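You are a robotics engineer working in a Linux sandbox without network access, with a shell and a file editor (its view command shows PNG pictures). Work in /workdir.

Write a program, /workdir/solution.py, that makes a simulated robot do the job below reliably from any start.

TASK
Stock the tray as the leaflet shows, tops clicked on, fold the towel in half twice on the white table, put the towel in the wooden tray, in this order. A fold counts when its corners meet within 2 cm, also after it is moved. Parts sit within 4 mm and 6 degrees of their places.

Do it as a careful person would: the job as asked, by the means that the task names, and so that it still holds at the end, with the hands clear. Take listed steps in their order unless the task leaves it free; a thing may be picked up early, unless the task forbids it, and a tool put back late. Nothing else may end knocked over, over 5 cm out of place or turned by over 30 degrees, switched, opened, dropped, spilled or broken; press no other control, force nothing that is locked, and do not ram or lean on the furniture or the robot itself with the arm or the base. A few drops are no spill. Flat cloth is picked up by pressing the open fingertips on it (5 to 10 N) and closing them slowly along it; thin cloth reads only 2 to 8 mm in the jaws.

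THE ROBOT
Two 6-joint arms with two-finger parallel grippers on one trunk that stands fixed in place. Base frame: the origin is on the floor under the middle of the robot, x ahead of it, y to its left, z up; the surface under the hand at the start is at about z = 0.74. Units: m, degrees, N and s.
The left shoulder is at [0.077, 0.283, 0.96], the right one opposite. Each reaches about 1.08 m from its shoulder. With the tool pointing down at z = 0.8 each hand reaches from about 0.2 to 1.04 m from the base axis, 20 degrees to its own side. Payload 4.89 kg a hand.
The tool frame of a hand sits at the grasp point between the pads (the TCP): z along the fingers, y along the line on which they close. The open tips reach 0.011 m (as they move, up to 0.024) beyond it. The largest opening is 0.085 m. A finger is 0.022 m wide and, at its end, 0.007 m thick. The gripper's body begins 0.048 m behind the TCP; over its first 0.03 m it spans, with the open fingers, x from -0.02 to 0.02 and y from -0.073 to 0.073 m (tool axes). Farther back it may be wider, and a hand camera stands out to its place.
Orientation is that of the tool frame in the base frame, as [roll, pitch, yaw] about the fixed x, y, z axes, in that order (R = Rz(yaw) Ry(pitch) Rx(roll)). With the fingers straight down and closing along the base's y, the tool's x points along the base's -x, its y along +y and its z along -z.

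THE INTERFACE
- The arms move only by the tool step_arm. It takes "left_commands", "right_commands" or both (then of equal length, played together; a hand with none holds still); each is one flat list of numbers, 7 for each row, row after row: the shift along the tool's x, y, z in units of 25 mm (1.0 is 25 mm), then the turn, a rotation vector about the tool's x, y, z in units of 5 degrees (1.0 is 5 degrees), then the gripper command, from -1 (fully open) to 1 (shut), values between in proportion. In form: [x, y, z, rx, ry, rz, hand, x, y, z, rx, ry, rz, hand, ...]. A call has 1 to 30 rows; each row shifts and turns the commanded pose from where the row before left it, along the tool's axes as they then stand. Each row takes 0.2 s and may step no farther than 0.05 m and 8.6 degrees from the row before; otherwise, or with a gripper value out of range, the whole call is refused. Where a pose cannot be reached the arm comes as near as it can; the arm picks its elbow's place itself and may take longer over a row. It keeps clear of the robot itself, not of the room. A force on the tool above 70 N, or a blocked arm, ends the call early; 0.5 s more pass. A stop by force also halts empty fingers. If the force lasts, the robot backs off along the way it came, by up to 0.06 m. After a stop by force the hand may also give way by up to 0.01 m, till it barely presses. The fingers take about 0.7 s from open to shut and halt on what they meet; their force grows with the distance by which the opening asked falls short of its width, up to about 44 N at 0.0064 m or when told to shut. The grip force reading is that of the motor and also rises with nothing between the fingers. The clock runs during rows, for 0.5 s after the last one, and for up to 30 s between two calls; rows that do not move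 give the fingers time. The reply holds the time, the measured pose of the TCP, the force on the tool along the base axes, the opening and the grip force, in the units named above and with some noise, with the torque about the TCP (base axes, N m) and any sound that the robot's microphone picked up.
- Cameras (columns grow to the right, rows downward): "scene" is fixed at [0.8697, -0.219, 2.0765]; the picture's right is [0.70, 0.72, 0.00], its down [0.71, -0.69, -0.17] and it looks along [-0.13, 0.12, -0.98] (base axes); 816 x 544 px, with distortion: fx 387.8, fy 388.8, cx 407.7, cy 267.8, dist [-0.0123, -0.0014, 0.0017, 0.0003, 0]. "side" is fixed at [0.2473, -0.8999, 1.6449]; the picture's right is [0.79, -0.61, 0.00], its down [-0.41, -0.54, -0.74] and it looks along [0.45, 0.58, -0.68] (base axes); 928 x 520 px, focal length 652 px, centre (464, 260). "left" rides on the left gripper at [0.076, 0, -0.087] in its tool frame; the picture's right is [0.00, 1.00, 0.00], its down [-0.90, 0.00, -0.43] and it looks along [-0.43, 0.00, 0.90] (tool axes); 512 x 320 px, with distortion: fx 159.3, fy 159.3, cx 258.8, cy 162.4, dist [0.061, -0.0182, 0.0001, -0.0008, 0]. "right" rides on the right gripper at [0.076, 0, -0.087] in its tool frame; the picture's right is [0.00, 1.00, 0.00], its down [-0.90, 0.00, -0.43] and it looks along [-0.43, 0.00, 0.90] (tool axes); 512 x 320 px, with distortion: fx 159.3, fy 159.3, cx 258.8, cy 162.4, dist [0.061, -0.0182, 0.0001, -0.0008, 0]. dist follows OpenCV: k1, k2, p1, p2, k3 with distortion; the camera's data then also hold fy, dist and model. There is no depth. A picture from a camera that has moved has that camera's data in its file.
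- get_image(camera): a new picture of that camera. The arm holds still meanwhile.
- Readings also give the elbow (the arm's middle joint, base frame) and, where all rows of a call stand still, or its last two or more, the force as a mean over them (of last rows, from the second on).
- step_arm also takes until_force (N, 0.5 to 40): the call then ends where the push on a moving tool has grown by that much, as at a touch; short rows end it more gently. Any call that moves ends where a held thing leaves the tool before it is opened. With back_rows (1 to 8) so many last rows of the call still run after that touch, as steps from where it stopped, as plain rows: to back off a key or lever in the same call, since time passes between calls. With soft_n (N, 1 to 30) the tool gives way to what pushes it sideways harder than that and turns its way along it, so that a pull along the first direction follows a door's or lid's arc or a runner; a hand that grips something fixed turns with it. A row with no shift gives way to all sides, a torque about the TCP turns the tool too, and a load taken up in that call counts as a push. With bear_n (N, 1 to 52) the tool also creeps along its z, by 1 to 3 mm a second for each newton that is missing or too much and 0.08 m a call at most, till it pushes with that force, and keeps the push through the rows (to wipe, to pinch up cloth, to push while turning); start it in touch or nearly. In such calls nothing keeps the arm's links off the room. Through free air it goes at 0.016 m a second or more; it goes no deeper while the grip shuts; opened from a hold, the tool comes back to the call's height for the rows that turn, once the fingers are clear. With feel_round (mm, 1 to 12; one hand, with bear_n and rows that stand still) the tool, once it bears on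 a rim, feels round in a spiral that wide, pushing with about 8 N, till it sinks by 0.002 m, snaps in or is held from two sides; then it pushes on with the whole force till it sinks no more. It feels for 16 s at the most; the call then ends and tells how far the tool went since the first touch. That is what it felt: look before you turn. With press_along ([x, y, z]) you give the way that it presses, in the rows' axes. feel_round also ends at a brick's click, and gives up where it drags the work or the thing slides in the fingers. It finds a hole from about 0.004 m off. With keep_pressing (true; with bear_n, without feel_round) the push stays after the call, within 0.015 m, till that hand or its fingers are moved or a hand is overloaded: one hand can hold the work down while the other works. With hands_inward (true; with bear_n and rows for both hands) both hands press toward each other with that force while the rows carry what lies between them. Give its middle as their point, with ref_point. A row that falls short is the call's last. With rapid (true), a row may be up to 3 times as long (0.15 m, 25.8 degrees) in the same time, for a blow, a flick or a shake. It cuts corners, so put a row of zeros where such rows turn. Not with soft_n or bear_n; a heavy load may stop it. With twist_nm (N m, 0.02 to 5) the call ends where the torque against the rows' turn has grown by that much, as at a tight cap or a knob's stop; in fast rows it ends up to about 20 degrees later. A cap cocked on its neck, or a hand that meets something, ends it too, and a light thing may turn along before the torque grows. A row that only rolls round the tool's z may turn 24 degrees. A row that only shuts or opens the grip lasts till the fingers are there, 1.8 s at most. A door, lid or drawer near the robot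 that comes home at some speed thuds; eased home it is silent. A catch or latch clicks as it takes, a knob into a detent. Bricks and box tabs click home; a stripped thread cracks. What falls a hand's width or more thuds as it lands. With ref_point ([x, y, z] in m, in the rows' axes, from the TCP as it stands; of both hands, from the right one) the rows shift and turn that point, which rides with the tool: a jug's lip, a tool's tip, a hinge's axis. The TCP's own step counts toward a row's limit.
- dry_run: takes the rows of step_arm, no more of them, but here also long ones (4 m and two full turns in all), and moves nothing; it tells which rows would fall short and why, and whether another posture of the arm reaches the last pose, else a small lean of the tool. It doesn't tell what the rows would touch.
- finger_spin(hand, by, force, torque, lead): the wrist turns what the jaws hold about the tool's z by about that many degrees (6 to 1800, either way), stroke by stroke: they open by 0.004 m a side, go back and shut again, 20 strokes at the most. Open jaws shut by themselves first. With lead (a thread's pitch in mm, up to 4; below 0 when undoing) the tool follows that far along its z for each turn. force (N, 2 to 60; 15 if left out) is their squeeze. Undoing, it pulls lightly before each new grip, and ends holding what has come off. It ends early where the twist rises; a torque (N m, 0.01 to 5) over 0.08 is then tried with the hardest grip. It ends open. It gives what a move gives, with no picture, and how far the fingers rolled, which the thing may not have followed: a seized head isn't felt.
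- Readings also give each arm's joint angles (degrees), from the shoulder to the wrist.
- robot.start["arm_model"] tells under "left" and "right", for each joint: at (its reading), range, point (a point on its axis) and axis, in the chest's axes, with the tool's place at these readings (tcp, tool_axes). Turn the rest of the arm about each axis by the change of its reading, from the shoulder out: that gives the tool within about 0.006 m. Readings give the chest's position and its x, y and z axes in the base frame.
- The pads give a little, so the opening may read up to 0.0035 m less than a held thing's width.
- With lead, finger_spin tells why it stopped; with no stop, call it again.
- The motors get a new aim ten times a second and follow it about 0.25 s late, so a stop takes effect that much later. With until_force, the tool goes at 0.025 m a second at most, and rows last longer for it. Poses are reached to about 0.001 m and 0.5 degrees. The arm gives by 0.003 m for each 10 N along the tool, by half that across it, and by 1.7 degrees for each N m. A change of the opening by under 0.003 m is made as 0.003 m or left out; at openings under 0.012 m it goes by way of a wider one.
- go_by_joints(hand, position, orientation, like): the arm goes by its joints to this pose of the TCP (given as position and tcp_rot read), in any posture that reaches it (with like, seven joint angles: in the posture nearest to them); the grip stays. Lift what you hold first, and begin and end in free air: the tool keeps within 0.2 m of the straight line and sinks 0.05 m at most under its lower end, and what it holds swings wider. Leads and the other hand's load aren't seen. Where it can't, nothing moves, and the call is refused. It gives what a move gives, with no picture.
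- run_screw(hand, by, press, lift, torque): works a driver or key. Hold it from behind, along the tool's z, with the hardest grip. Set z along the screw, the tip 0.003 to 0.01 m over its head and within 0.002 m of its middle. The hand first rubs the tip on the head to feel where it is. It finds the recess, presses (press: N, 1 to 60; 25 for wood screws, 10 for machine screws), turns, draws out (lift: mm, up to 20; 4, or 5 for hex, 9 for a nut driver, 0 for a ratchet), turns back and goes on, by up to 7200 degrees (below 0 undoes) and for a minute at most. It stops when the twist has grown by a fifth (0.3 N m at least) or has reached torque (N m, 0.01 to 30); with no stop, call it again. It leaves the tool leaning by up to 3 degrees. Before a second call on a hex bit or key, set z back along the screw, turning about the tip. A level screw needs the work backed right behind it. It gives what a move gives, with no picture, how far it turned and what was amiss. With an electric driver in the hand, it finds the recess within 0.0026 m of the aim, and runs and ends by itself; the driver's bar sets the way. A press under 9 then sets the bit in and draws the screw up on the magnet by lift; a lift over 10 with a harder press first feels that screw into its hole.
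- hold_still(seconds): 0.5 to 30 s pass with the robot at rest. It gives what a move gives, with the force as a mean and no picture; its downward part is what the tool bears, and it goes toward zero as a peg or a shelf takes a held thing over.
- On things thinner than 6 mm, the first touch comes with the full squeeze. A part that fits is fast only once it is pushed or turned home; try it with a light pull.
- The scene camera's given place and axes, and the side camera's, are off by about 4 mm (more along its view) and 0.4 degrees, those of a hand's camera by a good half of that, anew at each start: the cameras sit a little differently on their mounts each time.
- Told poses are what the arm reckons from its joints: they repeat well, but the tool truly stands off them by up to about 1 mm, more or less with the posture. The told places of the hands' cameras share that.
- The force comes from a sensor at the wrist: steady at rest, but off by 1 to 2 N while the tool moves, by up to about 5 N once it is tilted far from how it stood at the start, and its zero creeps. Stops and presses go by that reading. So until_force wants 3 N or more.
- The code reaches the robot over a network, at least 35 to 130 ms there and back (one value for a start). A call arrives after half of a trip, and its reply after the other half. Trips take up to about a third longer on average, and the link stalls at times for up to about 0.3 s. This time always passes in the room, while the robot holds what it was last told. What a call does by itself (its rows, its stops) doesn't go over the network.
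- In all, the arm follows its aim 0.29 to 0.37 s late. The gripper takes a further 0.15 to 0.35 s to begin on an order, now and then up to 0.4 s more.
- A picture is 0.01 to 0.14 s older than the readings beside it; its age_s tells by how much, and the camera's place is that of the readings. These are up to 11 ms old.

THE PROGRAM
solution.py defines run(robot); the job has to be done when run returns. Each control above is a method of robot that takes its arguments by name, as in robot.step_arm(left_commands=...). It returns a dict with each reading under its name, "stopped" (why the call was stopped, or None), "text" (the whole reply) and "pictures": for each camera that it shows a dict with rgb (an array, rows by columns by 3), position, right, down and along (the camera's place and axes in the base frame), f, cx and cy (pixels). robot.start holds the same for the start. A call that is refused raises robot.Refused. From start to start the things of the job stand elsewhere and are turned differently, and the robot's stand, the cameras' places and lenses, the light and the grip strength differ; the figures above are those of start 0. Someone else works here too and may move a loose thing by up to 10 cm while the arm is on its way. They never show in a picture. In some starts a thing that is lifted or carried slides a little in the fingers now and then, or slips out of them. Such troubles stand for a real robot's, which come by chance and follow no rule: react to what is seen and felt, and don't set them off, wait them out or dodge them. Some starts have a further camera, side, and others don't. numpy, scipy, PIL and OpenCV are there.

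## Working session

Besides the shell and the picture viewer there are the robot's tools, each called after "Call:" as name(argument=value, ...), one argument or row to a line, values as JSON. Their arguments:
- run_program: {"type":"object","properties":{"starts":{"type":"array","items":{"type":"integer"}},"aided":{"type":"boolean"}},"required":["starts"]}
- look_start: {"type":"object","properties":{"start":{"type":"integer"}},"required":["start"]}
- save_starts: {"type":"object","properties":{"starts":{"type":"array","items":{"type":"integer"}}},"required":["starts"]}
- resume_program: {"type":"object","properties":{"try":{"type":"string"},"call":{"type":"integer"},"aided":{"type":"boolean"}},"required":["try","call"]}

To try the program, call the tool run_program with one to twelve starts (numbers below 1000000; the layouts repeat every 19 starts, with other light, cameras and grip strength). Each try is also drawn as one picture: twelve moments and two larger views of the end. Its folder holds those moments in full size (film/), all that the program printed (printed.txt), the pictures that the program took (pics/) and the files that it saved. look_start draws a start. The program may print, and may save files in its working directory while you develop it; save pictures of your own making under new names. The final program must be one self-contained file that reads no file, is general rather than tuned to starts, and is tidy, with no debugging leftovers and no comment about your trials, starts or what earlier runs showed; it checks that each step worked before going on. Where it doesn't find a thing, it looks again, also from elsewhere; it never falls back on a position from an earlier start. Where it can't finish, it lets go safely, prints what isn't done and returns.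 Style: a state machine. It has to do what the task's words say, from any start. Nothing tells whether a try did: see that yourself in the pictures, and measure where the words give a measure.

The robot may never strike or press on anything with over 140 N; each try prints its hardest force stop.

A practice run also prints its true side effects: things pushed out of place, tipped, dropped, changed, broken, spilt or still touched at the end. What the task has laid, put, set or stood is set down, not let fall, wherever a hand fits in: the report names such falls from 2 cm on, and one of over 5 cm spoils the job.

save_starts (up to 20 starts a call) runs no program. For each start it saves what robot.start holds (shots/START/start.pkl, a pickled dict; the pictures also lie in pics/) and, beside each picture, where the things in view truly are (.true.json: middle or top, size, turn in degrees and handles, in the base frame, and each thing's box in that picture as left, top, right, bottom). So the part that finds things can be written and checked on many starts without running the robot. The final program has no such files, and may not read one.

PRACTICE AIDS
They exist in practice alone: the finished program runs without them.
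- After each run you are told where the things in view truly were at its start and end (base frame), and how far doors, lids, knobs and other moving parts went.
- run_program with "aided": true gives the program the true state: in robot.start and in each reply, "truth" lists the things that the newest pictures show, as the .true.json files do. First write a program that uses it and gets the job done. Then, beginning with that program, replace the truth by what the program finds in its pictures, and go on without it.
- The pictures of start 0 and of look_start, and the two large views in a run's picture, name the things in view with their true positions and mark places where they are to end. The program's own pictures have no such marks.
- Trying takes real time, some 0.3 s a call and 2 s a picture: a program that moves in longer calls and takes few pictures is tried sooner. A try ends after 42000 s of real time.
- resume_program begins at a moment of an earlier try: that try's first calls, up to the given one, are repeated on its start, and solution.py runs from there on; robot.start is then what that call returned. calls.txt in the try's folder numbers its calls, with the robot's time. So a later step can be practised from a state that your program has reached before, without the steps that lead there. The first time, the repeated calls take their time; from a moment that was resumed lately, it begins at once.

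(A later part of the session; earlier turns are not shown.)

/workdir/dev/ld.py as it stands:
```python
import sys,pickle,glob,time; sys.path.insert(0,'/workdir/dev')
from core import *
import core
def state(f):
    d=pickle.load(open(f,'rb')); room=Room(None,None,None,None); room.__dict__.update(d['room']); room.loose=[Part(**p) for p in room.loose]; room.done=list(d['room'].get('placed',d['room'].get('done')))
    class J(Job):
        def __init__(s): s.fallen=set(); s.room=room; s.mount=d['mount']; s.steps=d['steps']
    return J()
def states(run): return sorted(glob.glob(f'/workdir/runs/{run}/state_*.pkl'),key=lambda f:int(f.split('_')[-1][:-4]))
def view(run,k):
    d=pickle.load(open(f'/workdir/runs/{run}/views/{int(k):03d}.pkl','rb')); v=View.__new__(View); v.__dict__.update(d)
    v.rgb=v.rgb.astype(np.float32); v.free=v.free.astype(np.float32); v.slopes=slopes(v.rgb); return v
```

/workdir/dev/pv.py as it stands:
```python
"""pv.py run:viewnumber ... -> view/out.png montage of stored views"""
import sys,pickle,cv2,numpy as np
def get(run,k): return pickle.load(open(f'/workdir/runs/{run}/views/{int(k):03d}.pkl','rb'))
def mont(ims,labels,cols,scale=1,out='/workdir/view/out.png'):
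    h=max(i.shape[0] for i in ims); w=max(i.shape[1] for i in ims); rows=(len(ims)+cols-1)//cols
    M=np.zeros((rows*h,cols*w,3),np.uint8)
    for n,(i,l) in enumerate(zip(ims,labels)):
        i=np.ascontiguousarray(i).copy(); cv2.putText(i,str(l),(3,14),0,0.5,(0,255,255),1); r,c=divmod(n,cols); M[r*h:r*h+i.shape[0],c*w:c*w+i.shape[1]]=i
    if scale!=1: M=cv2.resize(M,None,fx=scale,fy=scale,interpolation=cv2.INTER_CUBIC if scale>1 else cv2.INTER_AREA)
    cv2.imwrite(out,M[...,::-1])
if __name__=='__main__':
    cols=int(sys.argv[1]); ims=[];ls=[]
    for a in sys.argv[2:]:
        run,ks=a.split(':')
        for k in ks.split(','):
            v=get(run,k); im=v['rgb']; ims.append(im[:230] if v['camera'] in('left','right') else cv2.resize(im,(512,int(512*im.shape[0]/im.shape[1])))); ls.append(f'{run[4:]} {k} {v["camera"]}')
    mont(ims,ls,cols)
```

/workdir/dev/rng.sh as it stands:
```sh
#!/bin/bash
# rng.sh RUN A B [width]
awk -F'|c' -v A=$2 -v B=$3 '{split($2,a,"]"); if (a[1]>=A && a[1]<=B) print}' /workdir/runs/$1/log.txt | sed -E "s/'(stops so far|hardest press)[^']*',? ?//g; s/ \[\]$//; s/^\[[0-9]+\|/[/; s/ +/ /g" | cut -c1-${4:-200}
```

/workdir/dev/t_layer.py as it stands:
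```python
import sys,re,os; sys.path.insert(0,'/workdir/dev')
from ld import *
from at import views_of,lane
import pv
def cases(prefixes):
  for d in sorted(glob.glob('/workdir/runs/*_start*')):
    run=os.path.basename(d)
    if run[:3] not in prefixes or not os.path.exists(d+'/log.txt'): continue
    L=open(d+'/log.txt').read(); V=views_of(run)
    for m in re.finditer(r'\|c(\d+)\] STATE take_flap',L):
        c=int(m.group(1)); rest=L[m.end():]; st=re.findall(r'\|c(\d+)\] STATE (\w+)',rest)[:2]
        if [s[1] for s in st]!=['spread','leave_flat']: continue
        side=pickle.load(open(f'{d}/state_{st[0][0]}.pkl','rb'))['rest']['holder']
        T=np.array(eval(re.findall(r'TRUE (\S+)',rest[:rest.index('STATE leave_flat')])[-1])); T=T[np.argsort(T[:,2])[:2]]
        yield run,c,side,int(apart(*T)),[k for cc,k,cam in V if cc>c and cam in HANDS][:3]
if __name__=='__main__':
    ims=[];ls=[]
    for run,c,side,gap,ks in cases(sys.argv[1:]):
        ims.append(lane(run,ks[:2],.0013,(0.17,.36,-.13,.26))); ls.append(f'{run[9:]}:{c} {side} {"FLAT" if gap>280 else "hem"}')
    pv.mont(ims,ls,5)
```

```bash
cd /workdir && cat dev/src/h_stock.py
```

```text
# ---------------------------------------------------------------- stocking the tray

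RIM = {"pourer": 0.0105, "top": 0.009}        # how far above its seat a part meets the rim; 0.02 at the wells
STEPS = [("oil", 0), ("vinegar", 1), ("pourer", 0), ("pourer", 1), ("salt", 2), ("pepper", 3), ("top", 2), ("top", 3)]
SURVEY = {"left": [(-0.2, 0.46), (-0.02, 0.46), (0.13, 0.42), (0.13, 0.22), (-0.02, 0.2), (-0.2, 0.2), (-0.17, -0.08)],
          "right": [(-0.17, -0.5), (-0.15, -0.3), (-0.02, -0.08)]}


class Stocker(ClothWorker):
    """The states that stock the tray. Each state is a method that returns the next one."""

    def __init__(self, robot):
        super().__init__(robot)
        self.steps, self.part, self.hand, self.clicks = list(STEPS), None, "left", 0
        self.uncovered, self.rubbed = False, False

    def overview(self):
        self.rig.move({hand: [PARKED[hand]] for hand in HANDS}, openings=dict.fromkeys(HANDS, OPEN))
        for camera in ["scene", "scene"] + ["side"] * ("side" in self.rig.robot.start["pictures"]):
            view = self.view(camera)
            clear, table = find_table(view)
            found = [find_block(view, table, TRAY, range(-30, 31, 3)), find_block(view, table, HOLDER, range(-90, 90, 10)),
                     find_leaflet(view, table)]
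            if clear > 0.3 and min(score for score, _ in found) > 0.4:
                self.room = Room(table, *(place for _, place in found))
                return self.calibrate
        raise Trouble("the table, the tray, the holder or the leaflet is not to be seen")

    def calibrate(self):
        """Finds the tray exactly, and with it how each camera sits on its mount."""
        room, scene = self.room, self.view("scene")
        wells = (room.well(1, 0) + room.well(2, 0)) / 2
        rights = [self.safe("right", wells + offset, tool(yaw, pitch)) for offset, yaw, pitch in (
            ([-0.02, 0, 0.89], 0, 0), ([-0.05, 0, 0.88], 0, 35), ([-0.04, 0.02, 0.9], -80, 0), ([-0.04, -0.02, 0.9], 80, 0))]
        views = {hand: [] for hand in HANDS}
        for k, offset in enumerate(SURVEY["left"]):
            goals = {"left": self.safe("left", at(room.table + offset, 0.96)), "right": rights[k] if k < 4 else PARKED["right"]}
            self.travel(OPEN, **goals)
            for hand in HANDS[:2 if k < 4 else 1]:
                views[hand].append(self.view(hand))
        first, shifts = views["right"][0], square(0.03, 0.0015)
        room.tray[:2] += shifts[first.agreement(tray_outline(room.tray, first), shifts).argmax(), :2]
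        x, share = fit_outline(views["right"], tray_outline, np.r_[room.tray, np.zeros(6)], np.r_[0.01, 0.01, 2, MOUNT_SPREAD],
                               (7, 5, 3, 2, 2), mounted=True)
        if share < 0.6:
            raise Trouble("the tray's wells are not clearly seen")
        room.table, room.tray, self.mount["right"] = room.table + x[:2] - room.tray[:2], x[:3], x[3:]
        shifts = np.arange(-0.035, 0.035, 0.001)[:, None] * AHEAD
        room.table = room.table + shifts[sum(view.agreement(table_outline(room.table), shifts) for view in views["left"]).argmax(), :2]
        x, _ = fit_outline(views["left"], lambda x, view: joined(table_outline(x), tray_outline(room.tray, view)),
                           np.r_[room.table, np.zeros(6)], np.r_[0.01, 0.01, MOUNT_SPREAD], (6, 4, 2.5, 2), mounted=True)
        room.table, self.mount["left"] = x[:2], x[2:]
        self.mount["scene"], _ = fit_outline([scene], lambda x, view: joined(table_outline(room.table), tray_outline(room.tray, view)),
                                             np.zeros(6), 2 * MOUNT_SPREAD, (7, 5, 3, 2), mounted=True)
        room.holder, room.leaflet = find_block(scene, room.table, HOLDER, range(-90, 90, 5))[1], find_leaflet(scene, room.table)[1]
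        return self.inventory(views["left"] + views["right"][:1])

    def survey(self):
        """Looks over the whole table anew."""
        room, views = self.room, {hand: [] for hand in HANDS}
        room.done = STEPS[:len(STEPS) - len(self.steps)]
        for k in range(len(SURVEY["left"])):
            goals = {hand: self.safe(hand, at(room.table + offsets[k], 0.96)) for hand, offsets in SURVEY.items() if k < len(offsets)}
            self.travel(OPEN, **{**PARKED, **goals})
            for hand in goals:
                views[hand].append(self.view(hand))
        room.tray = follow_tray(views["right"], room.tray)
        return self.inventory([room.bare(view) for view in views["left"] + views["right"]])

    def inventory(self, views):
        """Lists the towel and the parts that are still to be stocked; a doubtful one gets a close look."""
        room = self.room
        chart = Chart(room.table - TABLE / 2, room.table + TABLE / 2, 0.002)
        free = room.fixed_gap(chart.points(TABLE_Z + 0.01).reshape(-1, 3)).reshape(chart.xy.shape[:2]) > 0.002
        cloth = towel_mask(chart, views, TABLE_Z + 0.02)
        depth = cv2.distanceTransform(np.uint8(cloth), cv2.DIST_L2, 3)[::8, ::8] * chart.step
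        tops = TABLE_Z + np.minimum(0.035 + depth[depth > 0], 0.07)
        room.towel, room.loose, spare = np.c_[chart.xy[::8, ::8][depth > 0], np.full(len(tops), 0.012), tops], [], {}
        for name in KINDS:
            wanted, allowed = sum(step[0] == name for step in self.steps), free.copy()
            for part in room.loose:
                allowed &= ~chart.near(part.middle(), {"pourer": 0.027, "salt": 0.038}.get(name, 0.033))
            found = candidates(name, chart, views, allowed, room.ground, name in self.fallen) if wanted else []
            found.sort(key=lambda part: sum(apart(part.middle(), place) < 0.02 for place in self.missed))
            room.loose, spare[name] = room.loose + found[:wanted], found[wanted:wanted + 3]
        doubtful = [part for part in room.loose if part.score < part.kind.sure + 0.08]
        while doubtful:
            part = doubtful.pop(0)
            hand = "left" if part.foot[1] > room.table[1] - 0.1 else "right"
            if not self.examine(hand, part, self.rig.pose(hand)[1]):
                room.loose.remove(part)
                room.loose += spare[part.name][:1]
                doubtful += spare[part.name][:1]
                del spare[part.name][:1]
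        return self.choose if len(room.loose) == len(self.steps) or self.uncovered else self.uncover

    def choose(self):
        """Decides which part comes next, and how it is got."""
        if not self.steps:
            return self.stocked
        room, name = self.room, self.steps[0][0]
        found = sorted((part for part in room.loose if part.name == name), key=lambda part: part.foot[1])
        bare = [part for part in found if part.lying and name != "pourer" or post_gap(at(part.middle(), TABLE_Z)[None], room.towel) > 0.012]
        for self.part in bare:
            if self.part.foot[1] < room.table[1] + 0.3 and room.final_grasp(self.part):
                return self.pick
            for self.hand in HANDS:
                if room.plain_grasp(self.hand, self.part, tool()):
                    return self.fetch
        if bare:
            return self.make_room
        if found or name in self.fallen:
            return self.uncover
        self.fallen.add(name)
        raise Trouble(f"no {name} is to be seen")

    def make_room(self):
        """Sets aside the neighbour of a part that can't be taken."""
        for part in sorted(self.room.loose, key=lambda part: apart(part.middle(), self.part.middle()))[1:]:
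            for self.hand in HANDS:
                if apart(part.middle(), self.part.middle()) < 0.16 and self.room.plain_grasp(self.hand, part, tool()):
                    self.part = part
                    return self.fetch
        return self.drag

    def drag(self):
        """Draws a part that lies too near a wall into the open, under shut fingertips."""
        rig, room, part = self.rig, self.room, self.part
        middle, top = part.middle(), part.posts()[:, 3].max()
        way = max(0.03 * circle(16), key=lambda way: min(room.fixed_gap(middle[None] + way)[0], post_gap(middle[None] + way, room.posts(part))[0]))
        for hand, pitch, yaw in product(HANDS[::-1], (0, 20), sorted(range(-150, 151, 30), key=abs)):
            pose = pinching(middle, top, yaw, pitch, 0.0)
            goal = pose[0] + way, pose[1]
            if not (part.upright and part.name != "top") and room.clearance(hand, [pose, goal], hand_spheres(0.0), target=part) > 0.002:
                self.travel(0.0, **{hand: raised(pose, 0.03)})
                self.lower(hand, pose)
                rig.press(hand, 3, 1.6)
                rig.shift(hand, way, pace=0.1, bear_n=3, press_along=(-pose[1][2]).tolist())
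                rig.shift(hand, 0.05 * UP)
                return self.survey
        raise Trouble(f"there is no room to take the {part.name}")

    def uncover(self):
        """Moves the towel to the freest place, for it may hide a part or lie against one."""
        self.uncovered = True
        room, hand = self.room, self.pinch_up()
        spots = Chart(room.table + [-0.24, -0.04], room.table + [0.14, 0.48], 0.02).points(TABLE_Z + 0.012).reshape(-1, 3)
        spots = spots[[bool(posture(hand, leaning(hand, at(spot, 1.33)))) for spot in spots]]
        self.lay_heap(hand, spots[room.free_gap(spots).argmax()])
        return self.survey

    def seize(self, hand, plan):
        """Looks at the chosen part once more and takes it by the grasp that plan gives. Returns whether there was one."""
        part = self.part
        grasp = plan(part)
        if not self.examine(hand, part, grasp.pose[1], 0.06):
            raise Trouble(f"the {part.name} is not where it was")
        self.check_others(hand, part)
        grasp = plan(part)
        if grasp:
            self.take(hand, part, grasp)
        return grasp is not None

    def fetch(self):
        """Takes a part that the right hand can't fit from where it is."""
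        hand, like = self.hand, tool(azimuth(self.hand, self.part.foot))
        if not self.seize(hand, lambda part: self.room.plain_grasp(hand, part, like)):
            return self.choose
        return self.hand_over if self.part.upright or self.part.lying else self.turn_over

    def passing(self, giver, posts):
        """The giver's pose in which its top faces the other hand, and that hand's orientation; both are reached straight from their posts."""
        held, taker, spheres = self.held[giver], OTHER[giver], hand_spheres(0.064)
        tilt = turn(LEFT, -np.degrees(np.arctan2(held.axes[0, 2], held.axes[2, 2])))
        for ahead, z, y, yaw, pitch, roll, sign in product((0.1, 0.05, 0.16), (1.02, 1.08, 1.14), (0.0, 0.1, -0.1), (65, 75, 55), (70, 50),
                                                           range(0, 360, 45), (1, -1)):
            axes, point = tool(-yaw * SIDE[giver], pitch) @ turn(UP, roll), at([max(self.spot(ahead)[0], 0.52), y], z)
            pose, R = (point - axes @ tilt @ held.foot, axes @ tilt), axes @ turn([1, sign, 0], 180)
            ways = {giver: [pose], taker: [(point - back * R[:, 2], R) for back in (0.1, 0.02)]}
            if all(posture(hand, way[-1], 22) for hand, way in ways.items()) \
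                    and all(self.room.clearance(hand, sweep([posts[hand]] + way, 24), spheres, 22) > 0.02 for hand, way in ways.items()):
                return pose, R
        raise Trouble("there is no room to pass the top on")

    def turn_over(self):
        """Passes a top that lay on its head to the other hand, which takes it the right way up."""
        rig, giver, taker = self.rig, self.hand, OTHER[self.hand]
        posts = {hand: leaning(hand, self.spot(0.12, 0.26 * SIDE[hand] - 0.06, 0.28)) for hand in HANDS}
        pose, R = self.passing(giver, posts)
        part = self.held[giver].moved(ORIGIN, pose)
        width, tips = part.kind.width, part.kind.tips
        there, ready = ((part.point(tips) - (tip_reach(width) + back) * R[:, 2], R) for back in (0.0, 0.08))
        self.travel(**{giver: posts[giver]})
        self.follow({taker: self.way(taker, posts[taker])}, {taker: width + 0.022})
        self.follow({giver: [pose], taker: [ready]}, {})
        passed = not rig.go(taker, there, pace=0.15, until_force=6, rest=1) and self.has(giver)
        if passed:
            self.shut_on(taker, part, Grasp(pinching(part.foot, TABLE_Z + tips, azimuth(taker, posts[taker][0]), 0, width), width, width + 0.022))
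            self.let_go(giver)
        self.follow({giver: [posts[giver]], taker: [ready, posts[taker]]}, {})
        if not passed:
            raise Trouble("the top could not be passed on")
        self.travel(**{giver: PARKED[giver]})
        self.hand = taker
        return self.hand_over

    def hand_over(self):
        self.set_down(self.hand)
        return self.choose

    def set_down(self, hand):
        """Sets the held part down in a free place, turned as the right hand needs it."""
        room, (p, R) = self.room, self.taken[hand].pose
        part = self.held[hand].moved(ORIGIN, (p, R))
        spots = Chart(room.table + [-0.24, -0.12], room.table + [-0.02, 0.2], 0.02).points(TABLE_Z + 0.012).reshape(-1, 3)
        for spot in spots[np.argsort(0.1 * spots[:, 1] + 0.05 * spots[:, 0] - np.minimum(room.free_gap(spots), 0.08))][:40]:
            for T in (turn(UP, a) for a in sorted(range(-165, 181, 15), key=abs)):
                pose = at(spot, TABLE_Z) + T @ (p - room.ground(part.middle())), T @ R
                there = part.moved((p, R), pose)
                if room.clearance(hand, [raised(pose, 0.012), raised(pose, 0.12)], hand_spheres(part.kind.width + 0.016)) > 0.012 \
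                        and (there.upright or abs(bearing(there.axes[:, 2])) < 80) and room.final_grasp(there):
                    self.travel(**{hand: raised(pose, 0.02)})
                    self.lower(hand, pose)
                    if not self.has(hand):
                        raise Trouble(f"the {part.name} slipped from the jaws")
                    self.let_go(hand)
                    room.loose.append(there)
                    return
        raise Trouble("no free place to set a part down")

    def pick(self):
        return self.fit if self.seize("right", self.room.final_grasp) else self.choose

    def seat(self):
        """Where the foot of the next part belongs."""
        return self.room.seated(self.steps[0]).foot

    def fit(self):
        """Puts the held part in its well or on its bearer."""
        rig, held, name = self.rig, self.held["right"], self.steps[0][0]
        pitch, rim = np.degrees(np.arctan2(-held.axes[0, 2], -held.axes[2, 2])), RIM.get(name, 0.02)
        R = tool(self.room.tray[2] + (0 if abs(pitch) > 25 else 90), pitch)
        self.travel(right=(self.seat() - R @ held.foot + (rim + 0.02) * UP, R))
        self.clicks = rig.clicks
        for _ in range(3):
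            pose = self.seat() - R @ held.foot, R
            rig.go("right", raised(pose, rim + 0.009), pace=0.2, rest=1)
            early = self.lower("right", pose)
            if abs(pitch) < 25 or early < 0.004 or abs(early - rim) < 0.0025 or not self.has("right"):
                break
            held.foot[2] += (early - rim) / np.cos(np.radians(pitch))       # it has slid along the fingers and met the rim
            rig.shift("right", 0.012 * UP)
        self.rubbed = name != "pourer" and early > 0.6 * rim and self.has("right")
        if self.rubbed:
            rig.press("right", 8, 1.0, feel_round=4)
        for force in {"pourer": (20, 35, 48), "top": (20,)}.get(name, ()):
            if rig.clicks == self.clicks and self.has("right"):
                rig.press("right", force, 2.4)
                rig.settle(["right"], 1)
        down = -0.012 < rig.pose("right")[0][2] - pose[0][2] < {"pourer": 0.006, "top": 0.003}.get(name, 0.011)
        if not self.has("right") or not down and rig.clicks == self.clicks:
            rig.go("right", raised(pose, rim + 0.02), pace=0.3)
            raise Trouble(f"the {name} did not go into its place")
        self.let_go("right")
        return self.check

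    def check(self):
        """A cruet or shaker has to be seen in its well; a top or pourer has to have clicked."""
        part = self.room.seated(self.steps[0])
        self.room.done = STEPS[:len(STEPS) - len(self.steps) + 1]
        if not ((self.rig.clicks > self.clicks or self.press_home(part)) if part.name in SEAT else self.in_well(part)):
            self.fallen.add(part.name)
            raise Trouble(f"the {part.name} is not fast in its place")
        self.steps.pop(0)
        return self.survey if self.rubbed else self.choose

    def in_well(self, part):
        self.travel(0.06, right=self.room.lookout("right", part.point(part.kind.telling), tool(90), 0.06))
        view = self.view("right")
        view, sure = (view.tinted(TINTS[part.name]), 0.15) if part.name in TINTS else (view, 0.35)
        return best_pose([view], part.name, [(part.foot, part.axes)], square(0.004, 0.001)).score > sure

    def press_home(self, part):
        """Presses on a top, or on a pourer's collar, with the fingertips. Returns whether it clicks."""
        rig, (opening, height) = self.rig, (0.0095, 0.021) if part.name == "pourer" else (0.0, TOP.height)
        pose = part.point(height + tip_reach(opening)), tool(self.room.tray[2] + 90)
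        rig.shift("right", 0.02 * UP)
        rig.go("right", raised(pose, 0.05), opening=opening, rest=3)
        rig.go("right", raised(pose, 0.014), pace=0.2)
        if -0.004 < self.lower("right", pose) < (0.012 if part.name == "pourer" else 0.006):
            for force in (30, 42, 52):
                if rig.clicks == self.clicks:
                    rig.press("right", force, 2.4)
        rig.shift("right", 0.05 * UP)
        return rig.clicks > self.clicks

    def recover(self):
        """Frees the hands before the table is looked over again. A part that was lost over its place is sought there first."""
        following = self.survey
        self.rig.settle(HANDS)
        for hand in HANDS:
            if self.has(hand):
                self.set_down(hand)
            elif self.held[hand]:
                part, self.held[hand] = self.held[hand].moved(ORIGIN, self.rig.pose(hand)), None
                self.fallen.add(part.name)
                if apart(part.foot, self.seat()) < 0.015:
                    self.clicks, following = self.rig.clicks, self.check
        return following
```

```bash
cd /workdir && grep -v "step_arm\|view " runs/025_start19/log.txt | cut -c1-220 | head -80; python dev/t_layer.py 023 | cut -c1-250
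```

```text
[0|686|c0] STATE regroup []
[12|689|c1] STATE gather []
[122|709|c9]   pinch left True [572, 26] 3.6
[122|709|c9] STATE hang []
[197|717|c12]   TRUE [[432,24,639],[438,59,717],[443,94,870],[385,-17,669]] L:c2[-63, 63, 35]
[197|717|c12] STATE take_tip []
[251|724|c19]   lowest_end ([812, 46, 1384], 183, 'c0 err [-3, 5, 6]') [49, 53, 48]
[403|740|c23]   TRUE [[422,16,647],[437,56,717],[444,93,869],[396,-21,680]] L:c2[-63, 63, 37] R:c0[15, 1, -34]
[403|740|c23] STATE swap []
[471|746|c25] STATE hang []
[494|750|c27]   TRUE [[333,54,781],[364,57,590],[339,43,323],[444,125,409]] R:c0[13, 0, -35]
[494|750|c27] STATE take_tip []
[538|756|c34]   lowest_end ([725, 67, 1077], 444, 'c2 err [4, -1, 14]') [29, 33, 46]
[648|774|c38]   TRUE [[333,54,781],[362,59,590],[340,50,323],[437,131,409]] L:c2[33, 1, -21] R:c0[13, 0, -35]
[648|774|c38] STATE lay_diagonal []
[717|786|c41]   stretch 507
[768|796|c44]   TRUE [[275,-194,122],[181,-29,1],[263,322,106],[128,161,1]] L:c2[32, 0, -22] R:c0[14, 0, -35]
[768|796|c44] STATE take_flap []
[799|802|c50]   corner 168.0 [512, 179, 742] (0.015, 0.0075) flaw 0 c3 err [0, 0, 1]
[838|811|c53]   pinch right True [546, 172, 742] 1.5
[840|811|c54]   TRUE [[269,-172,1],[175,-29,1],[269,321,46],[145,155,0]] L:c2[33, 1, -22] R:c3[4, 17, 0]
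[906|821|c57]   stretch 233
[916|822|c59]   HANG hang yaw -50 lag 0.06 span 0.233 left gap 288 tipside [-10, 116, -378] flapside [-1, -172, -374] v 21
[1037|842|c64]   HANG    laid left gap 292 tipside [-135, 146, -135] flapside [-174, -144, -135] v 22
[1037|842|c64] STATE regroup []
[1049|845|c66] STATE hang []
[1079|851|c68]   TRUE [[434,15,400],[403,122,500],[337,63,810],[348,68,611]] L:c2[31, 0, -21]
[1079|851|c68] STATE take_tip []
[1120|857|c75]   lowest_end ([831, 45, 1148], 422, 'c0 err [0, 7, 7]') [44, 34, 24]
[1164|865|c79]   TRUE [[445,23,401],[405,120,500],[336,63,810],[350,65,611]] L:c2[31, 0, -21] R:c0[25, 0, -25]
[1164|865|c79] STATE lay_diagonal []
[1244|876|c82]   stretch 504
[1320|886|c85]   TRUE [[269,-198,111],[148,-19,1],[265,318,106],[134,146,1]] L:c2[31, -1, -21] R:c0[24, 0, -27]
[1320|886|c85] STATE take_flap []
[1358|892|c91]   corner 168.0 [519, 167, 742] (0.015, 0.0075) flaw 0 c3 err [2, 3, 1]
[1408|901|c94]   pinch right True [554, 160, 742] 2.1
[1409|901|c95]   TRUE [[297,-198,9],[144,-21,1],[270,319,46],[152,141,1]] L:c2[31, 1, -21] R:c3[5, 18, -1]
[1473|911|c98]   stretch 206
[1485|912|c100]   HANG hang yaw -50 lag 0.06 span 0.206 left gap 288 tipside [3, 99, -383] flapside [-27, -188, -369] v 34
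[1629|932|c105]   HANG    laid left gap 295 tipside [-135, 122, -135] flapside [-145, -173, -135] v 35
[1629|932|c105] STATE regroup []
[1655|935|c107] STATE hang []
[1694|941|c109]   TRUE [[433,37,393],[307,44,498],[341,64,809],[380,34,613]] L:c2[31, 0, -21]
[1694|941|c109] STATE take_tip []
[1732|947|c116]   lowest_end ([819, 56, 1140], 429, 'c0 err [-1, 4, 7]') [43, 27, 6]
[1772|955|c120]   TRUE [[433,33,393],[308,45,497],[341,64,809],[381,33,613]] L:c2[31, 0, -21] R:c0[25, 0, -26]
[1772|955|c120] STATE lay_diagonal []
[1864|966|c123]   stretch 505
[1942|976|c126]   TRUE [[271,-197,111],[149,-22,1],[266,318,105],[138,146,1]] L:c2[31, 0, -20] R:c0[24, 0, -26]
[1942|976|c126] STATE take_flap []
[1981|982|c132]   corner 168.0 [522, 165, 742] (0.015, 0.0075) flaw 0 c3 err [0, 1, 1]
[2049|996|c135]   pinch right True [556, 157, 742] 4.4
[2051|996|c136]   TRUE [[292,-199,4],[145,-23,1],[270,318,46],[156,146,1]] L:c2[30, 0, -21] R:c3[-3, 17, -1]
[2101|1006|c139]   stretch 213
[2111|1007|c141]   HANG hang yaw -50 lag 0.06 span 0.213 left gap 283 tipside [4, 97, -383] flapside [-45, -182, -370] v 47
[2244|1027|c146]   HANG    laid left gap 295 tipside [-144, 117, -134] flapside [-139, -178, -134] v 48
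[2244|1027|c146] STATE regroup []
[2264|1030|c148] STATE hang []
[2301|1036|c150]   TRUE [[435,41,389],[307,30,493],[340,60,811],[371,30,610]] L:c2[29, 0, -20]
[2301|1036|c150] STATE take_tip []
[2335|1042|c157]   lowest_end ([821, 62, 1136], 433, 'c0 err [-4, 2, 7]') [49, 33, 11]
[2377|1050|c161]   TRUE [[437,42,389],[307,28,493],[340,60,811],[373,31,610]] L:c2[29, 0, -20] R:c0[25, 0, -23]
[2377|1050|c161] STATE lay_diagonal []
[2411|1055|c162] Traceback (most recent call last):
  File "solution.py", line 2192, in _resume
    try: job.run()
         ~~~~~~~^^
  File "solution.py", line 2044, in run
    state = state()
  File "solution.py", line 2176, in g
    _dump(self, f'state_{_N[0]}.pkl'); return f(self)
                                              ~^^^^^^
  File "solution.py", line 2103, in g
    try: r = f(self, *a, **k)
             ~^^^^^^^^^^^^^^^
  File "solution.py", line 2103, in g
    try: r = f(self, *a, **k)
             ~^^^^^^^^^^^^^^^
  File "solution.py", line 1864, in lay_diagonal
    if self.stretch(np.hypot(LONG, SHORT)) < 0.425:
```

```bash
cd /workdir && cat dev/flow.py dev/at.py dev/t_layer.py && python dev/flow.py 023 | cut -c1-900
```

```text
"""flow.py RUN -> towel state sequence, short"""
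import sys,re,glob
AB=dict(unroll='U',gather='G',hang='h',take_tip='t',swap='s',lay_diagonal='D',take_flap='F',spread='S',leave_flat='L',take_edge='E',lay_out='O',fold_over='FOLD',check_fold='ck',turn_round='TURN',stow='STOW',check_tray='ct',finish='FIN',regroup='|')
for f in sorted(glob.glob(f'/workdir/runs/{sys.argv[1]}_start*/log.txt')):
    out=''; on=False
    for l in open(f):
        m=re.search(r'\|c(\d+)\] STATE (\w+)',l)
        if m:
            on|=m.group(2) in AB and '[]' in l
            if on and m.group(2) in AB:
                a=AB[m.group(2)]; out+=a if a in 'hts|' else f' {a}{m.group(1) if a!="ck" else ""} '
        m=re.search(r'TROUBLE in (\w+) (.*)',l)
        if m and on: out+='!'+{'got':'away','near':'edge','corner of':'nocorner','third':'third','tray':'tray','come up':'pinch','slide':'slide','not where':'where','short edge':'short','lie flat':'flat','reach':'reach','meet':'meet','':'?'}[next(k for k in('got','near','corner of','third','tray','come up','slide','not where','short edge','lie flat','reach','meet','') if k in m.group(2))]+' '
    print(f.split('/')[3][4:],re.sub(' +',' ',out))
"""at.py cols mode run:call,call -> views just after these calls. mode: top (first two hand views, rectified), scene (last fixed view before, rectified), raw"""
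import sys,re; sys.path.insert(0,'/workdir/dev')
from ld import *
import pv,os
def views_of(run): return [(int(m.group(1)),int(m.group(2)),m.group(3)) for m in re.finditer(r'\|c(\d+)\]\s+view (\d+) (\w+)',open(f'/workdir/runs/{run}/log.txt').read())]
def lane(run,ks,step=float(os.environ.get('STEP',.00125)),box=eval(os.environ.get('BOX','(-.04,.36,-.2,.2)'))):
    J=state(states(run)[-1]); o=J.spot(0); vs=[view(run,k) for k in ks]
    ch=Chart(o[:2]+[box[0],box[2]],o[:2]+[box[1],box[3]],step); tot=0;W=1e-9
    for v in vs:
        col,seen=ch.draw(v,.743); w=(seen+1e-4)*(col.sum(2)>0)*np.exp(-(np.linalg.norm(ch.xy-v.position[:2],axis=-1)/.07)**2/4) if len(vs)>1 else np.ones_like(seen); tot=tot+col*w[...,None]; W=W+w[...,None]
    im=np.ascontiguousarray(np.uint8(np.clip(tot/W*200,0,255))[::-1,::-1])
    t=[t for v in vs for t in (v.truth or []) if t['name']=='towel' and 'own_corners' in t]
    for i,p in enumerate(np.array(t[0]['own_corners']) if t else []):
        q=((p[:2]-ch.low)/step); q=(int(im.shape[1]-1-q[1]),int(im.shape[0]-1-q[0])); cv2.circle(im,q,3,(0,160,0),1); cv2.putText(im,str(i),(q[0]+4,q[1]+(i-1)*6),0,.4,(0,160,0),1)
    return im
if __name__=='__main__':
    ims=[];ls=[];mode=sys.argv[2]
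    for a in sys.argv[3:]:
        run,cs=a.split(':'); V=views_of(run)
        for c in map(int,cs.split(',')):
            hand=[k for cc,k,cam in V if cc>c and cam in HANDS][:2]; fixed=[k for cc,k,cam in V if cc<=c and cam not in HANDS][-1:]
            if mode=='raw':
                for k in hand: ims.append(view(run,k).rgb.astype(np.uint8)); ls.append(f'{run[4:]} c{c} v{k}')
            else: ims.append(lane(run,hand if mode=='top' else fixed)); ls.append(f'{run[4:]} c{c}')
    pv.mont(ims,ls,int(sys.argv[1]))
import sys,re,os; sys.path.insert(0,'/workdir/dev')
from ld import *
from at import views_of,lane
import pv
def cases(prefixes):
  for d in sorted(glob.glob('/workdir/runs/*_start*')):
    run=os.path.basename(d)
    if run[:3] not in prefixes or not os.path.exists(d+'/log.txt'): continue
    L=open(d+'/log.txt').read(); V=views_of(run)
    for m in re.finditer(r'\|c(\d+)\] STATE take_flap',L):
        c=int(m.group(1)); rest=L[m.end():]; st=re.findall(r'\|c(\d+)\] STATE (\w+)',rest)[:2]
        if [s[1] for s in st]!=['spread','leave_flat']: continue
        side=pickle.load(open(f'{d}/state_{st[0][0]}.pkl','rb'))['rest']['holder']
        T=np.array(eval(re.findall(r'TRUE (\S+)',rest[:rest.index('STATE leave_flat')])[-1])); T=T[np.argsort(T[:,2])[:2]]
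        yield run,c,side,int(apart(*T)),[k for cc,k,cam in V if cc>c and cam in HANDS][:3]
if __name__=='__main__':
    ims=[];ls=[]
    for run,c,side,gap,ks in cases(sys.argv[1:]):
        ims.append(lane(run,ks[:2],.0013,(0.17,.36,-.13,.26))); ls.append(f'{run[9:]}:{c} {side} {"FLAT" if gap>280 else "hem"}')
    pv.mont(ims,ls,5)
start19  G252 htsht D289 F295 S305 L313 E317 O335 L343 E347 O372 L380 E384 O409 L417 E421 O439 L447 E451 !flat !flat | G455 htsht D492 F498 S508 L516 E520 O545 L553 E557 O575 L583 E587 O605 L613 E617 O635 L643 E647 !flat !flat | G651 htsht D688 F694 
start20  G394 htsht D432 F438 S448 L456 E460 O477 FOLD484 ck TURN496 E501 O518 FOLD525 !edge !edge | G539 htsht D577 F583 S593 L601 E605 O629 L637 E641 O665 L673 E677 O694 L702 E706 O723 L731 E735 !flat !flat | G739 ht!reach !reach |ht!reach !reach |ht!reach !reach |ht!reach !reach |ht!reach !reach 
start22  G263 htshtsht D316 F322 S332 L340 E344 !slide !slide | G376 htsht D413 F419 S434 L442 E446 O477 L485 E489 E515 !slide !slide | G547 htshtshtsht D614 F620 S630 L638 E642 O659 
start25  G253 htshtshtsht D321 F327 S342 L350 E354 O371 FOLD378 ck TURN390 E395 O412 FOLD419 ck E431 STOW448 ct454 FIN458 
start26  G287 htsht D325 F331 S341 L349 E353 O377 FOLD384 ck TURN396 E401 !edge !edge | G405 htsht D443 F449 S459 L467 E471 O495 L503 E507 O531 L539 E543 O560 L568 E572 O589 FOLD596 ck TURN608 E613 O630 FOLD637 ck E649 STOW666 ct672 FIN676 
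start27  G294 htsht D331 F337 S347 L355 E359 !edge !edge | G363 ht!reach !reach |ht!reach !reach |ht!reach !reach |ht!reach !reach |ht!reach !reach |ht!reach !reach 
start29  G238 htshtshtshtshtsht!nocorner !nocorner | G331 htshtsht D383 F389 S399 L407 E411 O435 FOLD442 ck TURN454 E459 O476 FOLD483 ck E495 STOW512 ct518 FIN522 
start31  G286 htshtshtsht D353 F359 S369 L377 E381 !slide !slide | G413 httshtsht D480 F486 S496 L504 E508 !slide !slide | G540 httsht D586 F592 S602 L610 E614 !slide !slide | G646 htsht D683 
start32  G290 htshtsht D343 F349 S359 L367 E371 O395 L403 E407 O424 L432 E436 O453 L461 E465 O482 L490 E494 !flat !flat | G498 htsht D535 F541 !where !where |htshtsht D588 F594 S604 L612 E616 O640 FOLD647 ck TURN659 E664 !edge !edge | G668 hts!away |htsht
start35  G293 htsht D331 F337 S347 L355 E359 !edge !edge | G363 ht D386 !away !away |ht D401 F407 S417 L425 E429 O455 FOLD462 ck !meet | G475 htsht D513 F519 S529 L537 E541 O560 L568 E572 O591 FOLD598 ck !meet | G611 htsht D649 F655 S665 
start36 
start37  G261 htshtshtsht D330 F336 S346 L354 E358 O382 FOLD389 ck TURN401 E406 O423 FOLD430 ck E442 STOW459 ct465 FIN469 
```

```bash
cd /workdir && dev/rng.sh 023_start35 455 475 200 | grep -v "step_arm\|view "; dev/rng.sh 023_start35 591 611 200 | grep -v "step_arm\|view "; cat dev/src/a_geometry.py
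```

```text
[981|c455] TRUE [[-2,-142,19],[-10,136,29],[77,142,15],[190,-59,16]] L:c1[13, 0, -24] R:c0[16, 0, -11]
[981|c455] STATE lay_out
[989|c458] stretch 261
[1001|c462] TRUE [[287,-153,25],[287,140,37],[-9,175,-112],[-2,-110,-129]] L:c1[13, 1, -24] R:c0[19, 0, -12]
[1001|c462] STATE fold_over
[1001|c463] flattened 45.0 [750, 269, 741] near [746, 259, 741] c1 err [28, 12, -36]
[1001|c463] beyond [26, 18]
[1001|c464] flattened -45.0 [736, -31, 741] near [747, -32, 741] c0 err [14, 5, -24]
[1001|c464] beyond [14, -15]
[1007|c467] corner 135 [501, 283, 741] (0.039, 0.015) flaw 0 c2 err [0, -2, 0]
[1007|c467] corner 225 [490, -2, 741] (0.015, 0.0075) flaw 0 c3 err [0, 1, -4]
[1016|c471] TRUE [[40,-117,9],[61,169,2],[66,169,1],[56,-121,7]]
[1016|c471] STATE check_fold
[1020|c474] uppermost 135 [499, 288, 744] [39, 30] flaw 0 c2 err [-2, 2, 3]
[1020|c474] uppermost 225 [475, 7, 744] [30, 8] flaw 892 c0 err [0, 7, -5]
[1020|c474] TROUBLE in check_fold the corners of the fold do not meet
[1020|c474] STATE regroup
[1021|c475] STATE gather
[1253|c591] TRUE [[213,-128,25],[197,126,33],[-10,138,30],[-1,-148,18]] L:c2[18, 0, -24] R:c3[18, 0, -10]
[1253|c591] STATE lay_out
[1261|c594] stretch 259
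[1273|c598] TRUE [[1,-112,-131],[-6,167,-113],[287,143,39],[282,-156,22]] L:c2[16, 1, -25] R:c3[19, 0, -10]
[1273|c598] STATE fold_over
[1273|c599] flattened 45.0 [756, 264, 741] near [746, 259, 741] c2 err [34, 4, -38]
[1273|c599] beyond [34, 18]
[1273|c600] flattened -45.0 [735, -33, 741] near [742, -35, 741] c3 err [18, 6, -21]
[1273|c600] beyond [18, -15]
[1279|c603] corner 135 [507, 277, 741] (0.039, 0.0305) flaw 0 c1 err [3, -1, 0]
[1279|c603] corner 225 [489, -7, 741] (0.0305, 0.0075) flaw 0 c0 err [-1, 2, 0]
[1288|c607] TRUE [[57,-127,1],[72,159,1],[79,164,2],[52,-125,3]]
[1288|c607] STATE check_fold
[1292|c610] uppermost 135 [523, 281, 744] [39, 15] flaw inf c2 err [9, 0, 2]
[1292|c610] uppermost 225 [489, -8, 744] [15, 8] flaw 0 c3 err [2, 0, 1]
[1292|c610] TROUBLE in check_fold the corners of the fold do not meet
[1292|c610] STATE regroup
[1293|c611] STATE gather
import copy
import re
from collections import Counter
from dataclasses import dataclass
from itertools import product

import cv2
import numpy as np
from scipy.ndimage import gaussian_filter1d
from scipy.optimize import least_squares
from scipy.sparse import coo_matrix, csgraph
from scipy.spatial import cKDTree
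from scipy.spatial.transform import Rotation, Slerp

HANDS = ("left", "right")
SIDE = {"left": 1.0, "right": -1.0}
OTHER = {"left": "right", "right": "left"}
AHEAD, LEFT, UP = np.eye(3)
OPEN = 0.085
CAMERA = np.array([0.076, 0.0, -0.087])
CAMERA_AXES = np.array([[0.0, 1.0, 0.0], [-0.902, 0.0, -0.431], [-0.431, 0.0, 0.902]])
MOUNT_SPREAD = np.array([0.003, 0.003, 0.006, 0.005, 0.005, 0.005])

TABLE, TABLE_Z = np.array([0.70, 1.20]), 0.74
TRAY, TRAY_TOP, TRAY_FLOOR = np.array([0.28, 0.284]), 0.766, 0.746
WELLS = np.array([[0.102, 0.066 * k, 0.0] for k in (1.5, 0.5, -0.5, -1.5)])
HOLLOW, HOLLOW_MIDDLE = np.array([0.198, 0.27]), np.array([-0.034, 0.0, 0.0])
HOLDER = np.array([0.10, 0.044])


class Trouble(Exception):
    """A step did not turn out as it should."""


# ---------------------------------------------------------------- geometry

def unit(v):
    v = np.asarray(v, float)
    return v / (np.linalg.norm(v, axis=-1, keepdims=True) + 1e-12)


def heading(deg):
    return np.array([np.cos(np.radians(deg)), np.sin(np.radians(deg)), 0.0])


def bearing(v):
    return np.degrees(np.arctan2(v[1], v[0]))


def turn(axis, deg):
    return Rotation.from_rotvec(unit(axis) * np.radians(deg)).as_matrix()


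def tool(yaw=0.0, pitch=0.0):
    """Fingers down and closing along y, swung forward by pitch, then turned by yaw."""
    return turn(UP, yaw) @ turn([0, 1, 0], -pitch) @ np.diag([-1.0, 1.0, -1.0])


def at(xy, z):
    return np.array([xy[0], xy[1], z], float)


def apart(a, b):
    """The level distance between two points."""
    return float(np.hypot(a[0] - b[0], a[1] - b[1]))


def raised(pose, by):
    return pose[0] + by * UP, pose[1]


def angle_between(a, b):
    return np.degrees(np.arccos(np.clip((np.sum(a * b) - 1) / 2, -1, 1)))


def frame(axis):
    """A rotation whose z is the given axis."""
    z = unit(axis)
    x = unit(np.cross([0, 1, 0] if abs(z[1]) < 0.9 else [1, 0, 0], z))
    return np.c_[x, np.cross(z, x), z]


def circle(count):
    a = np.linspace(0, 2 * np.pi, count, endpoint=False)
    return np.c_[np.cos(a), np.sin(a), 0 * a]


def square(reach, step):
    a = np.arange(-reach, reach + step / 2, step)
    return np.stack(np.meshgrid(a, a, [0.0]), -1).reshape(-1, 3)


def ramp(value, low, high):
    return np.clip((value - low) / (high - low), 0, 1)


def effort(a, b):
    """The number of full-speed rows between two poses."""
    return max(np.linalg.norm(b[0] - a[0]) / 0.048, angle_between(a[1], b[1]) / 8.3)


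def length(poses):
    return sum(effort(a, b) for a, b in zip(poses, poses[1:]))


def sweep(poses, count):
    """count poses, evenly spaced in effort, from just after the first pose to the last."""
    marks = np.cumsum([0.0] + [effort(a, b) + 1e-6 for a, b in zip(poses, poses[1:])])
    ts = np.minimum(np.linspace(0, marks[-1], count + 1)[1:], marks[-1])
    places = np.array([np.interp(ts, marks, column) for column in np.array([p for p, _ in poses]).T]).T
    return list(zip(places, Slerp(marks, Rotation.from_matrix([R for _, R in poses]))(ts).as_matrix()))


# ---------------------------------------------------------------- the arms

def azimuth(hand, p):
    """The direction in which the arm lies when its hand hangs over p."""
    d = np.array(p[:2]) - [0.06, 0.42 * SIDE[hand]]
    return bearing(d) + SIDE[hand] * np.degrees(np.arcsin(0.134 / max(np.linalg.norm(d), 0.2)))


def posture(hand, pose, bend=16, fold=148):
    """The wrist's roll and the places of the elbow and the wrist joints; None if the pose is out of easy reach."""
    (p, R), side = pose, SIDE[hand]
    base, flange = np.array([0.06, 0.42 * side, 0.96]), p - 0.242 * R[:, 2]
    out = heading(azimuth(hand, flange))
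    across = np.array([-out[1], out[0], 0.0])
    if apart(flange, base) < 0.2 or abs(R[:, 2] @ across) > 0.95:
        return None
    link = unit(np.cross(R[:, 2], across))
    wrist = flange - 0.1 * link
    x, z = (wrist - base) @ out, wrist[2] - base[2]
    elbow = np.arccos(np.clip((x * x + z * z - 0.425 ** 2 - 0.392 ** 2) / (2 * 0.425 * 0.392), -1, 1))
    shoulder = np.arctan2(x, z) - np.arctan2(0.392 * np.sin(elbow), 0.425 + 0.392 * np.cos(elbow))
    nod = np.degrees(shoulder + elbow + np.arctan2(link[2], link @ out))
    roll = np.degrees(np.arctan2(R[:, 1] @ link, -R[:, 0] @ link))
    if not (bend < np.degrees(elbow) < fold and shoulder > -0.6 and -50 < nod < 255 and abs(roll) < 173 - bend / 2):
        return None
    return roll, np.array([base + 0.425 * (np.sin(shoulder) * out + np.cos(shoulder) * UP),
                           wrist + 0.127 * side * across, wrist, flange])


def leaning(hand, p, yaw=None):
    """The pose at p with the fingers down, or leaning outward just enough to be reached."""
    out = azimuth(hand, p)
    for lean in range(0, 91, 3):
        pose = np.array(p, float), turn(heading(out - 90), lean) @ tool(out if yaw is None else yaw)
        if posture(hand, pose, 26):
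            break
    return pose


def within(hand, pose):
    """The pose, drawn in or pushed out just enough to be reached."""
    out = heading(azimuth(hand, pose[0]))
    shifted = [(pose[0] + d * out, pose[1]) for d in sorted(np.arange(-20, 11) / 100, key=abs)]
    return next((pose for pose in shifted if posture(hand, pose, 14)), pose)


def tip_reach(opening):
    """How far the fingertips stand beyond the tool's origin."""
    return 0.025 - 0.014 * (opening / OPEN) ** 2.4


def hand_spheres(opening):
    """The fingers (first 18), the gripper's body, its camera and the wrist, as x, y, z, radius in tool axes."""
    tip, half = tip_reach(opening), opening / 2
    finger = [(x, half + 0.004, tip - d, 0.0045) for x in (-0.0075, 0, 0.0075) for d in (0.0045, 0.012)]
    finger += [(x, half + 0.006, tip - 0.022, 0.007) for x in (-0.005, 0.005)] + [(0, half + 0.009, tip - 0.035, 0.011)]
    knuckle = [(0, half + 0.014, tip - 0.049, 0.014), (0, 0.032 + 0.5 * half, -0.052, 0.02), (0, 0.045, -0.075, 0.022)]
    body = [(0, 0, -0.068, 0.021), (0, 0, -0.105, 0.042), (0, 0, -0.15, 0.045), (0, 0, -0.2, 0.05),
            (0.082, 0, -0.098, 0.028), (0.05, 0, -0.12, 0.015), (-0.048, 0, -0.13, 0.022)]
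    return np.array([(x, s * y, z, r) for x, y, z, r in finger + knuckle for s in (-1, 1)] + body)


def carried(spheres, pose):
    return np.c_[spheres[:, :3] @ pose[1].T + pose[0], spheres[:, 3]]


def arm_spheres(hand, pose):
    """The forearm and the wrist; none if the pose is out of reach."""
    arm = posture(hand, pose, 0)
    joints = np.vstack([np.linspace(*arm[1][:2], 6), arm[1][2:]]) if arm else np.zeros((0, 3))
    return np.c_[joints, np.full(len(joints), 0.062)]


def whole_arm(hand, pose):
    return np.vstack([arm_spheres(hand, pose), carried(hand_spheres(OPEN)[18:], pose)])


def between(a, b):
    """The least gap between two sets of spheres."""
    return (np.linalg.norm(a[:, None, :3] - b[:, :3], axis=-1) - a[:, 3:] - b[:, 3]).min(initial=1.0)


class Rig:
    """Moves the hands through poses given in the base frame."""

    def __init__(self, robot):
        self.robot, self.reply = robot, robot.start
        self.opening = {hand: OPEN if self.width(hand) > 0.08 else 0.0 for hand in HANDS}
        self.clicks = 0

    def pose(self, hand):
        R = Rotation.from_euler("xyz", self.reply[hand + "_tcp_rot"], degrees=True).as_matrix()
        return np.array(self.reply[hand + "_position"], float), R

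    def width(self, hand):
        return self.reply[hand + "_width"]

    def listen(self, reply):
        self.clicks += bool(re.search("heard.*(click|snap)", reply["text"]))
        return reply

    def rows(self, hand, path, widths):
        return [[*R0.T @ (p - p0) / 0.025, *Rotation.from_matrix(R0.T @ R).as_rotvec(degrees=True) / 5, np.clip(1 - 2 * w / OPEN, -1, 1)]
                for (p0, R0), (p, R), w in zip([self.pose(hand)] + path, path, widths)]

    def reaches(self, stages):
        """Whether both open hands can go through these stages, each a pose for either hand."""
        rows = {hand: self.rows(hand, [stage[hand] for stage in stages], [OPEN] * len(stages)) for hand in HANDS}
        return "fall short" not in self.robot.dry_run(**{hand + "_commands": np.ravel(r).tolist() for hand, r in rows.items()})["text"]

    def play(self, paths, openings=None, **options):
        """Runs one pose a row for each hand in paths. Returns why it was stopped, or None."""
        widths = {hand: np.broadcast_to((openings or {}).get(hand, self.opening[hand]), len(path)) for hand, path in paths.items()}
        rows = {hand: self.rows(hand, path, widths[hand]) for hand, path in paths.items()}
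        for k in range(0, max(map(len, rows.values())), 30):
            commands = {hand + "_commands": np.ravel(r[k:k + 30]).tolist() for hand, r in rows.items()}
            self.reply = self.listen(self.robot.step_arm(**commands, **options))
            self.opening.update({hand: float(w[:k + 30][-1]) for hand, w in widths.items()})
            if self.reply["stopped"] or "out of reach" in self.reply["text"]:
                return self.reply["stopped"] or "out of reach"
        return None

    def move(self, goals, pace=1.0, openings=None, rest=0, **options):
        """goals: for each hand the poses to pass through. pace: the share of the top speed."""
        ways = {hand: [self.pose(hand)] + list(poses) for hand, poses in goals.items()}
        count = int(max(map(length, ways.values())) / pace) + 1
        return self.play({hand: sweep(way, count) + way[-1:] * rest for hand, way in ways.items()}, openings, **options)

    def go(self, hand, *poses, opening=None, **options):
        return self.move({hand: poses}, openings=None if opening is None else {hand: opening}, **options)

    def shift(self, hand, by, **options):
        p, R = self.pose(hand)
        return self.go(hand, (p + by, R), **options)

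    def settle(self, hands, rows=3):
        return self.play({hand: [self.pose(hand)] * rows for hand in hands})

    def grip(self, hand, opening, rows=1, **options):
        widths = np.linspace(min(self.width(hand), OPEN), opening, rows + 1)[1:]
        return self.play({hand: [self.pose(hand)] * rows}, {hand: widths}, **options)

    def press(self, hand, force, seconds, **options):
        """Bears straight down with this force."""
        pose = self.pose(hand)
        return self.play({hand: [pose] * round(seconds / 0.2)}, bear_n=force, press_along=(-pose[1][2]).tolist(), **options)

    def picture(self, camera):
        return self.listen(self.robot.get_image(camera=camera))["pictures"][camera]
```

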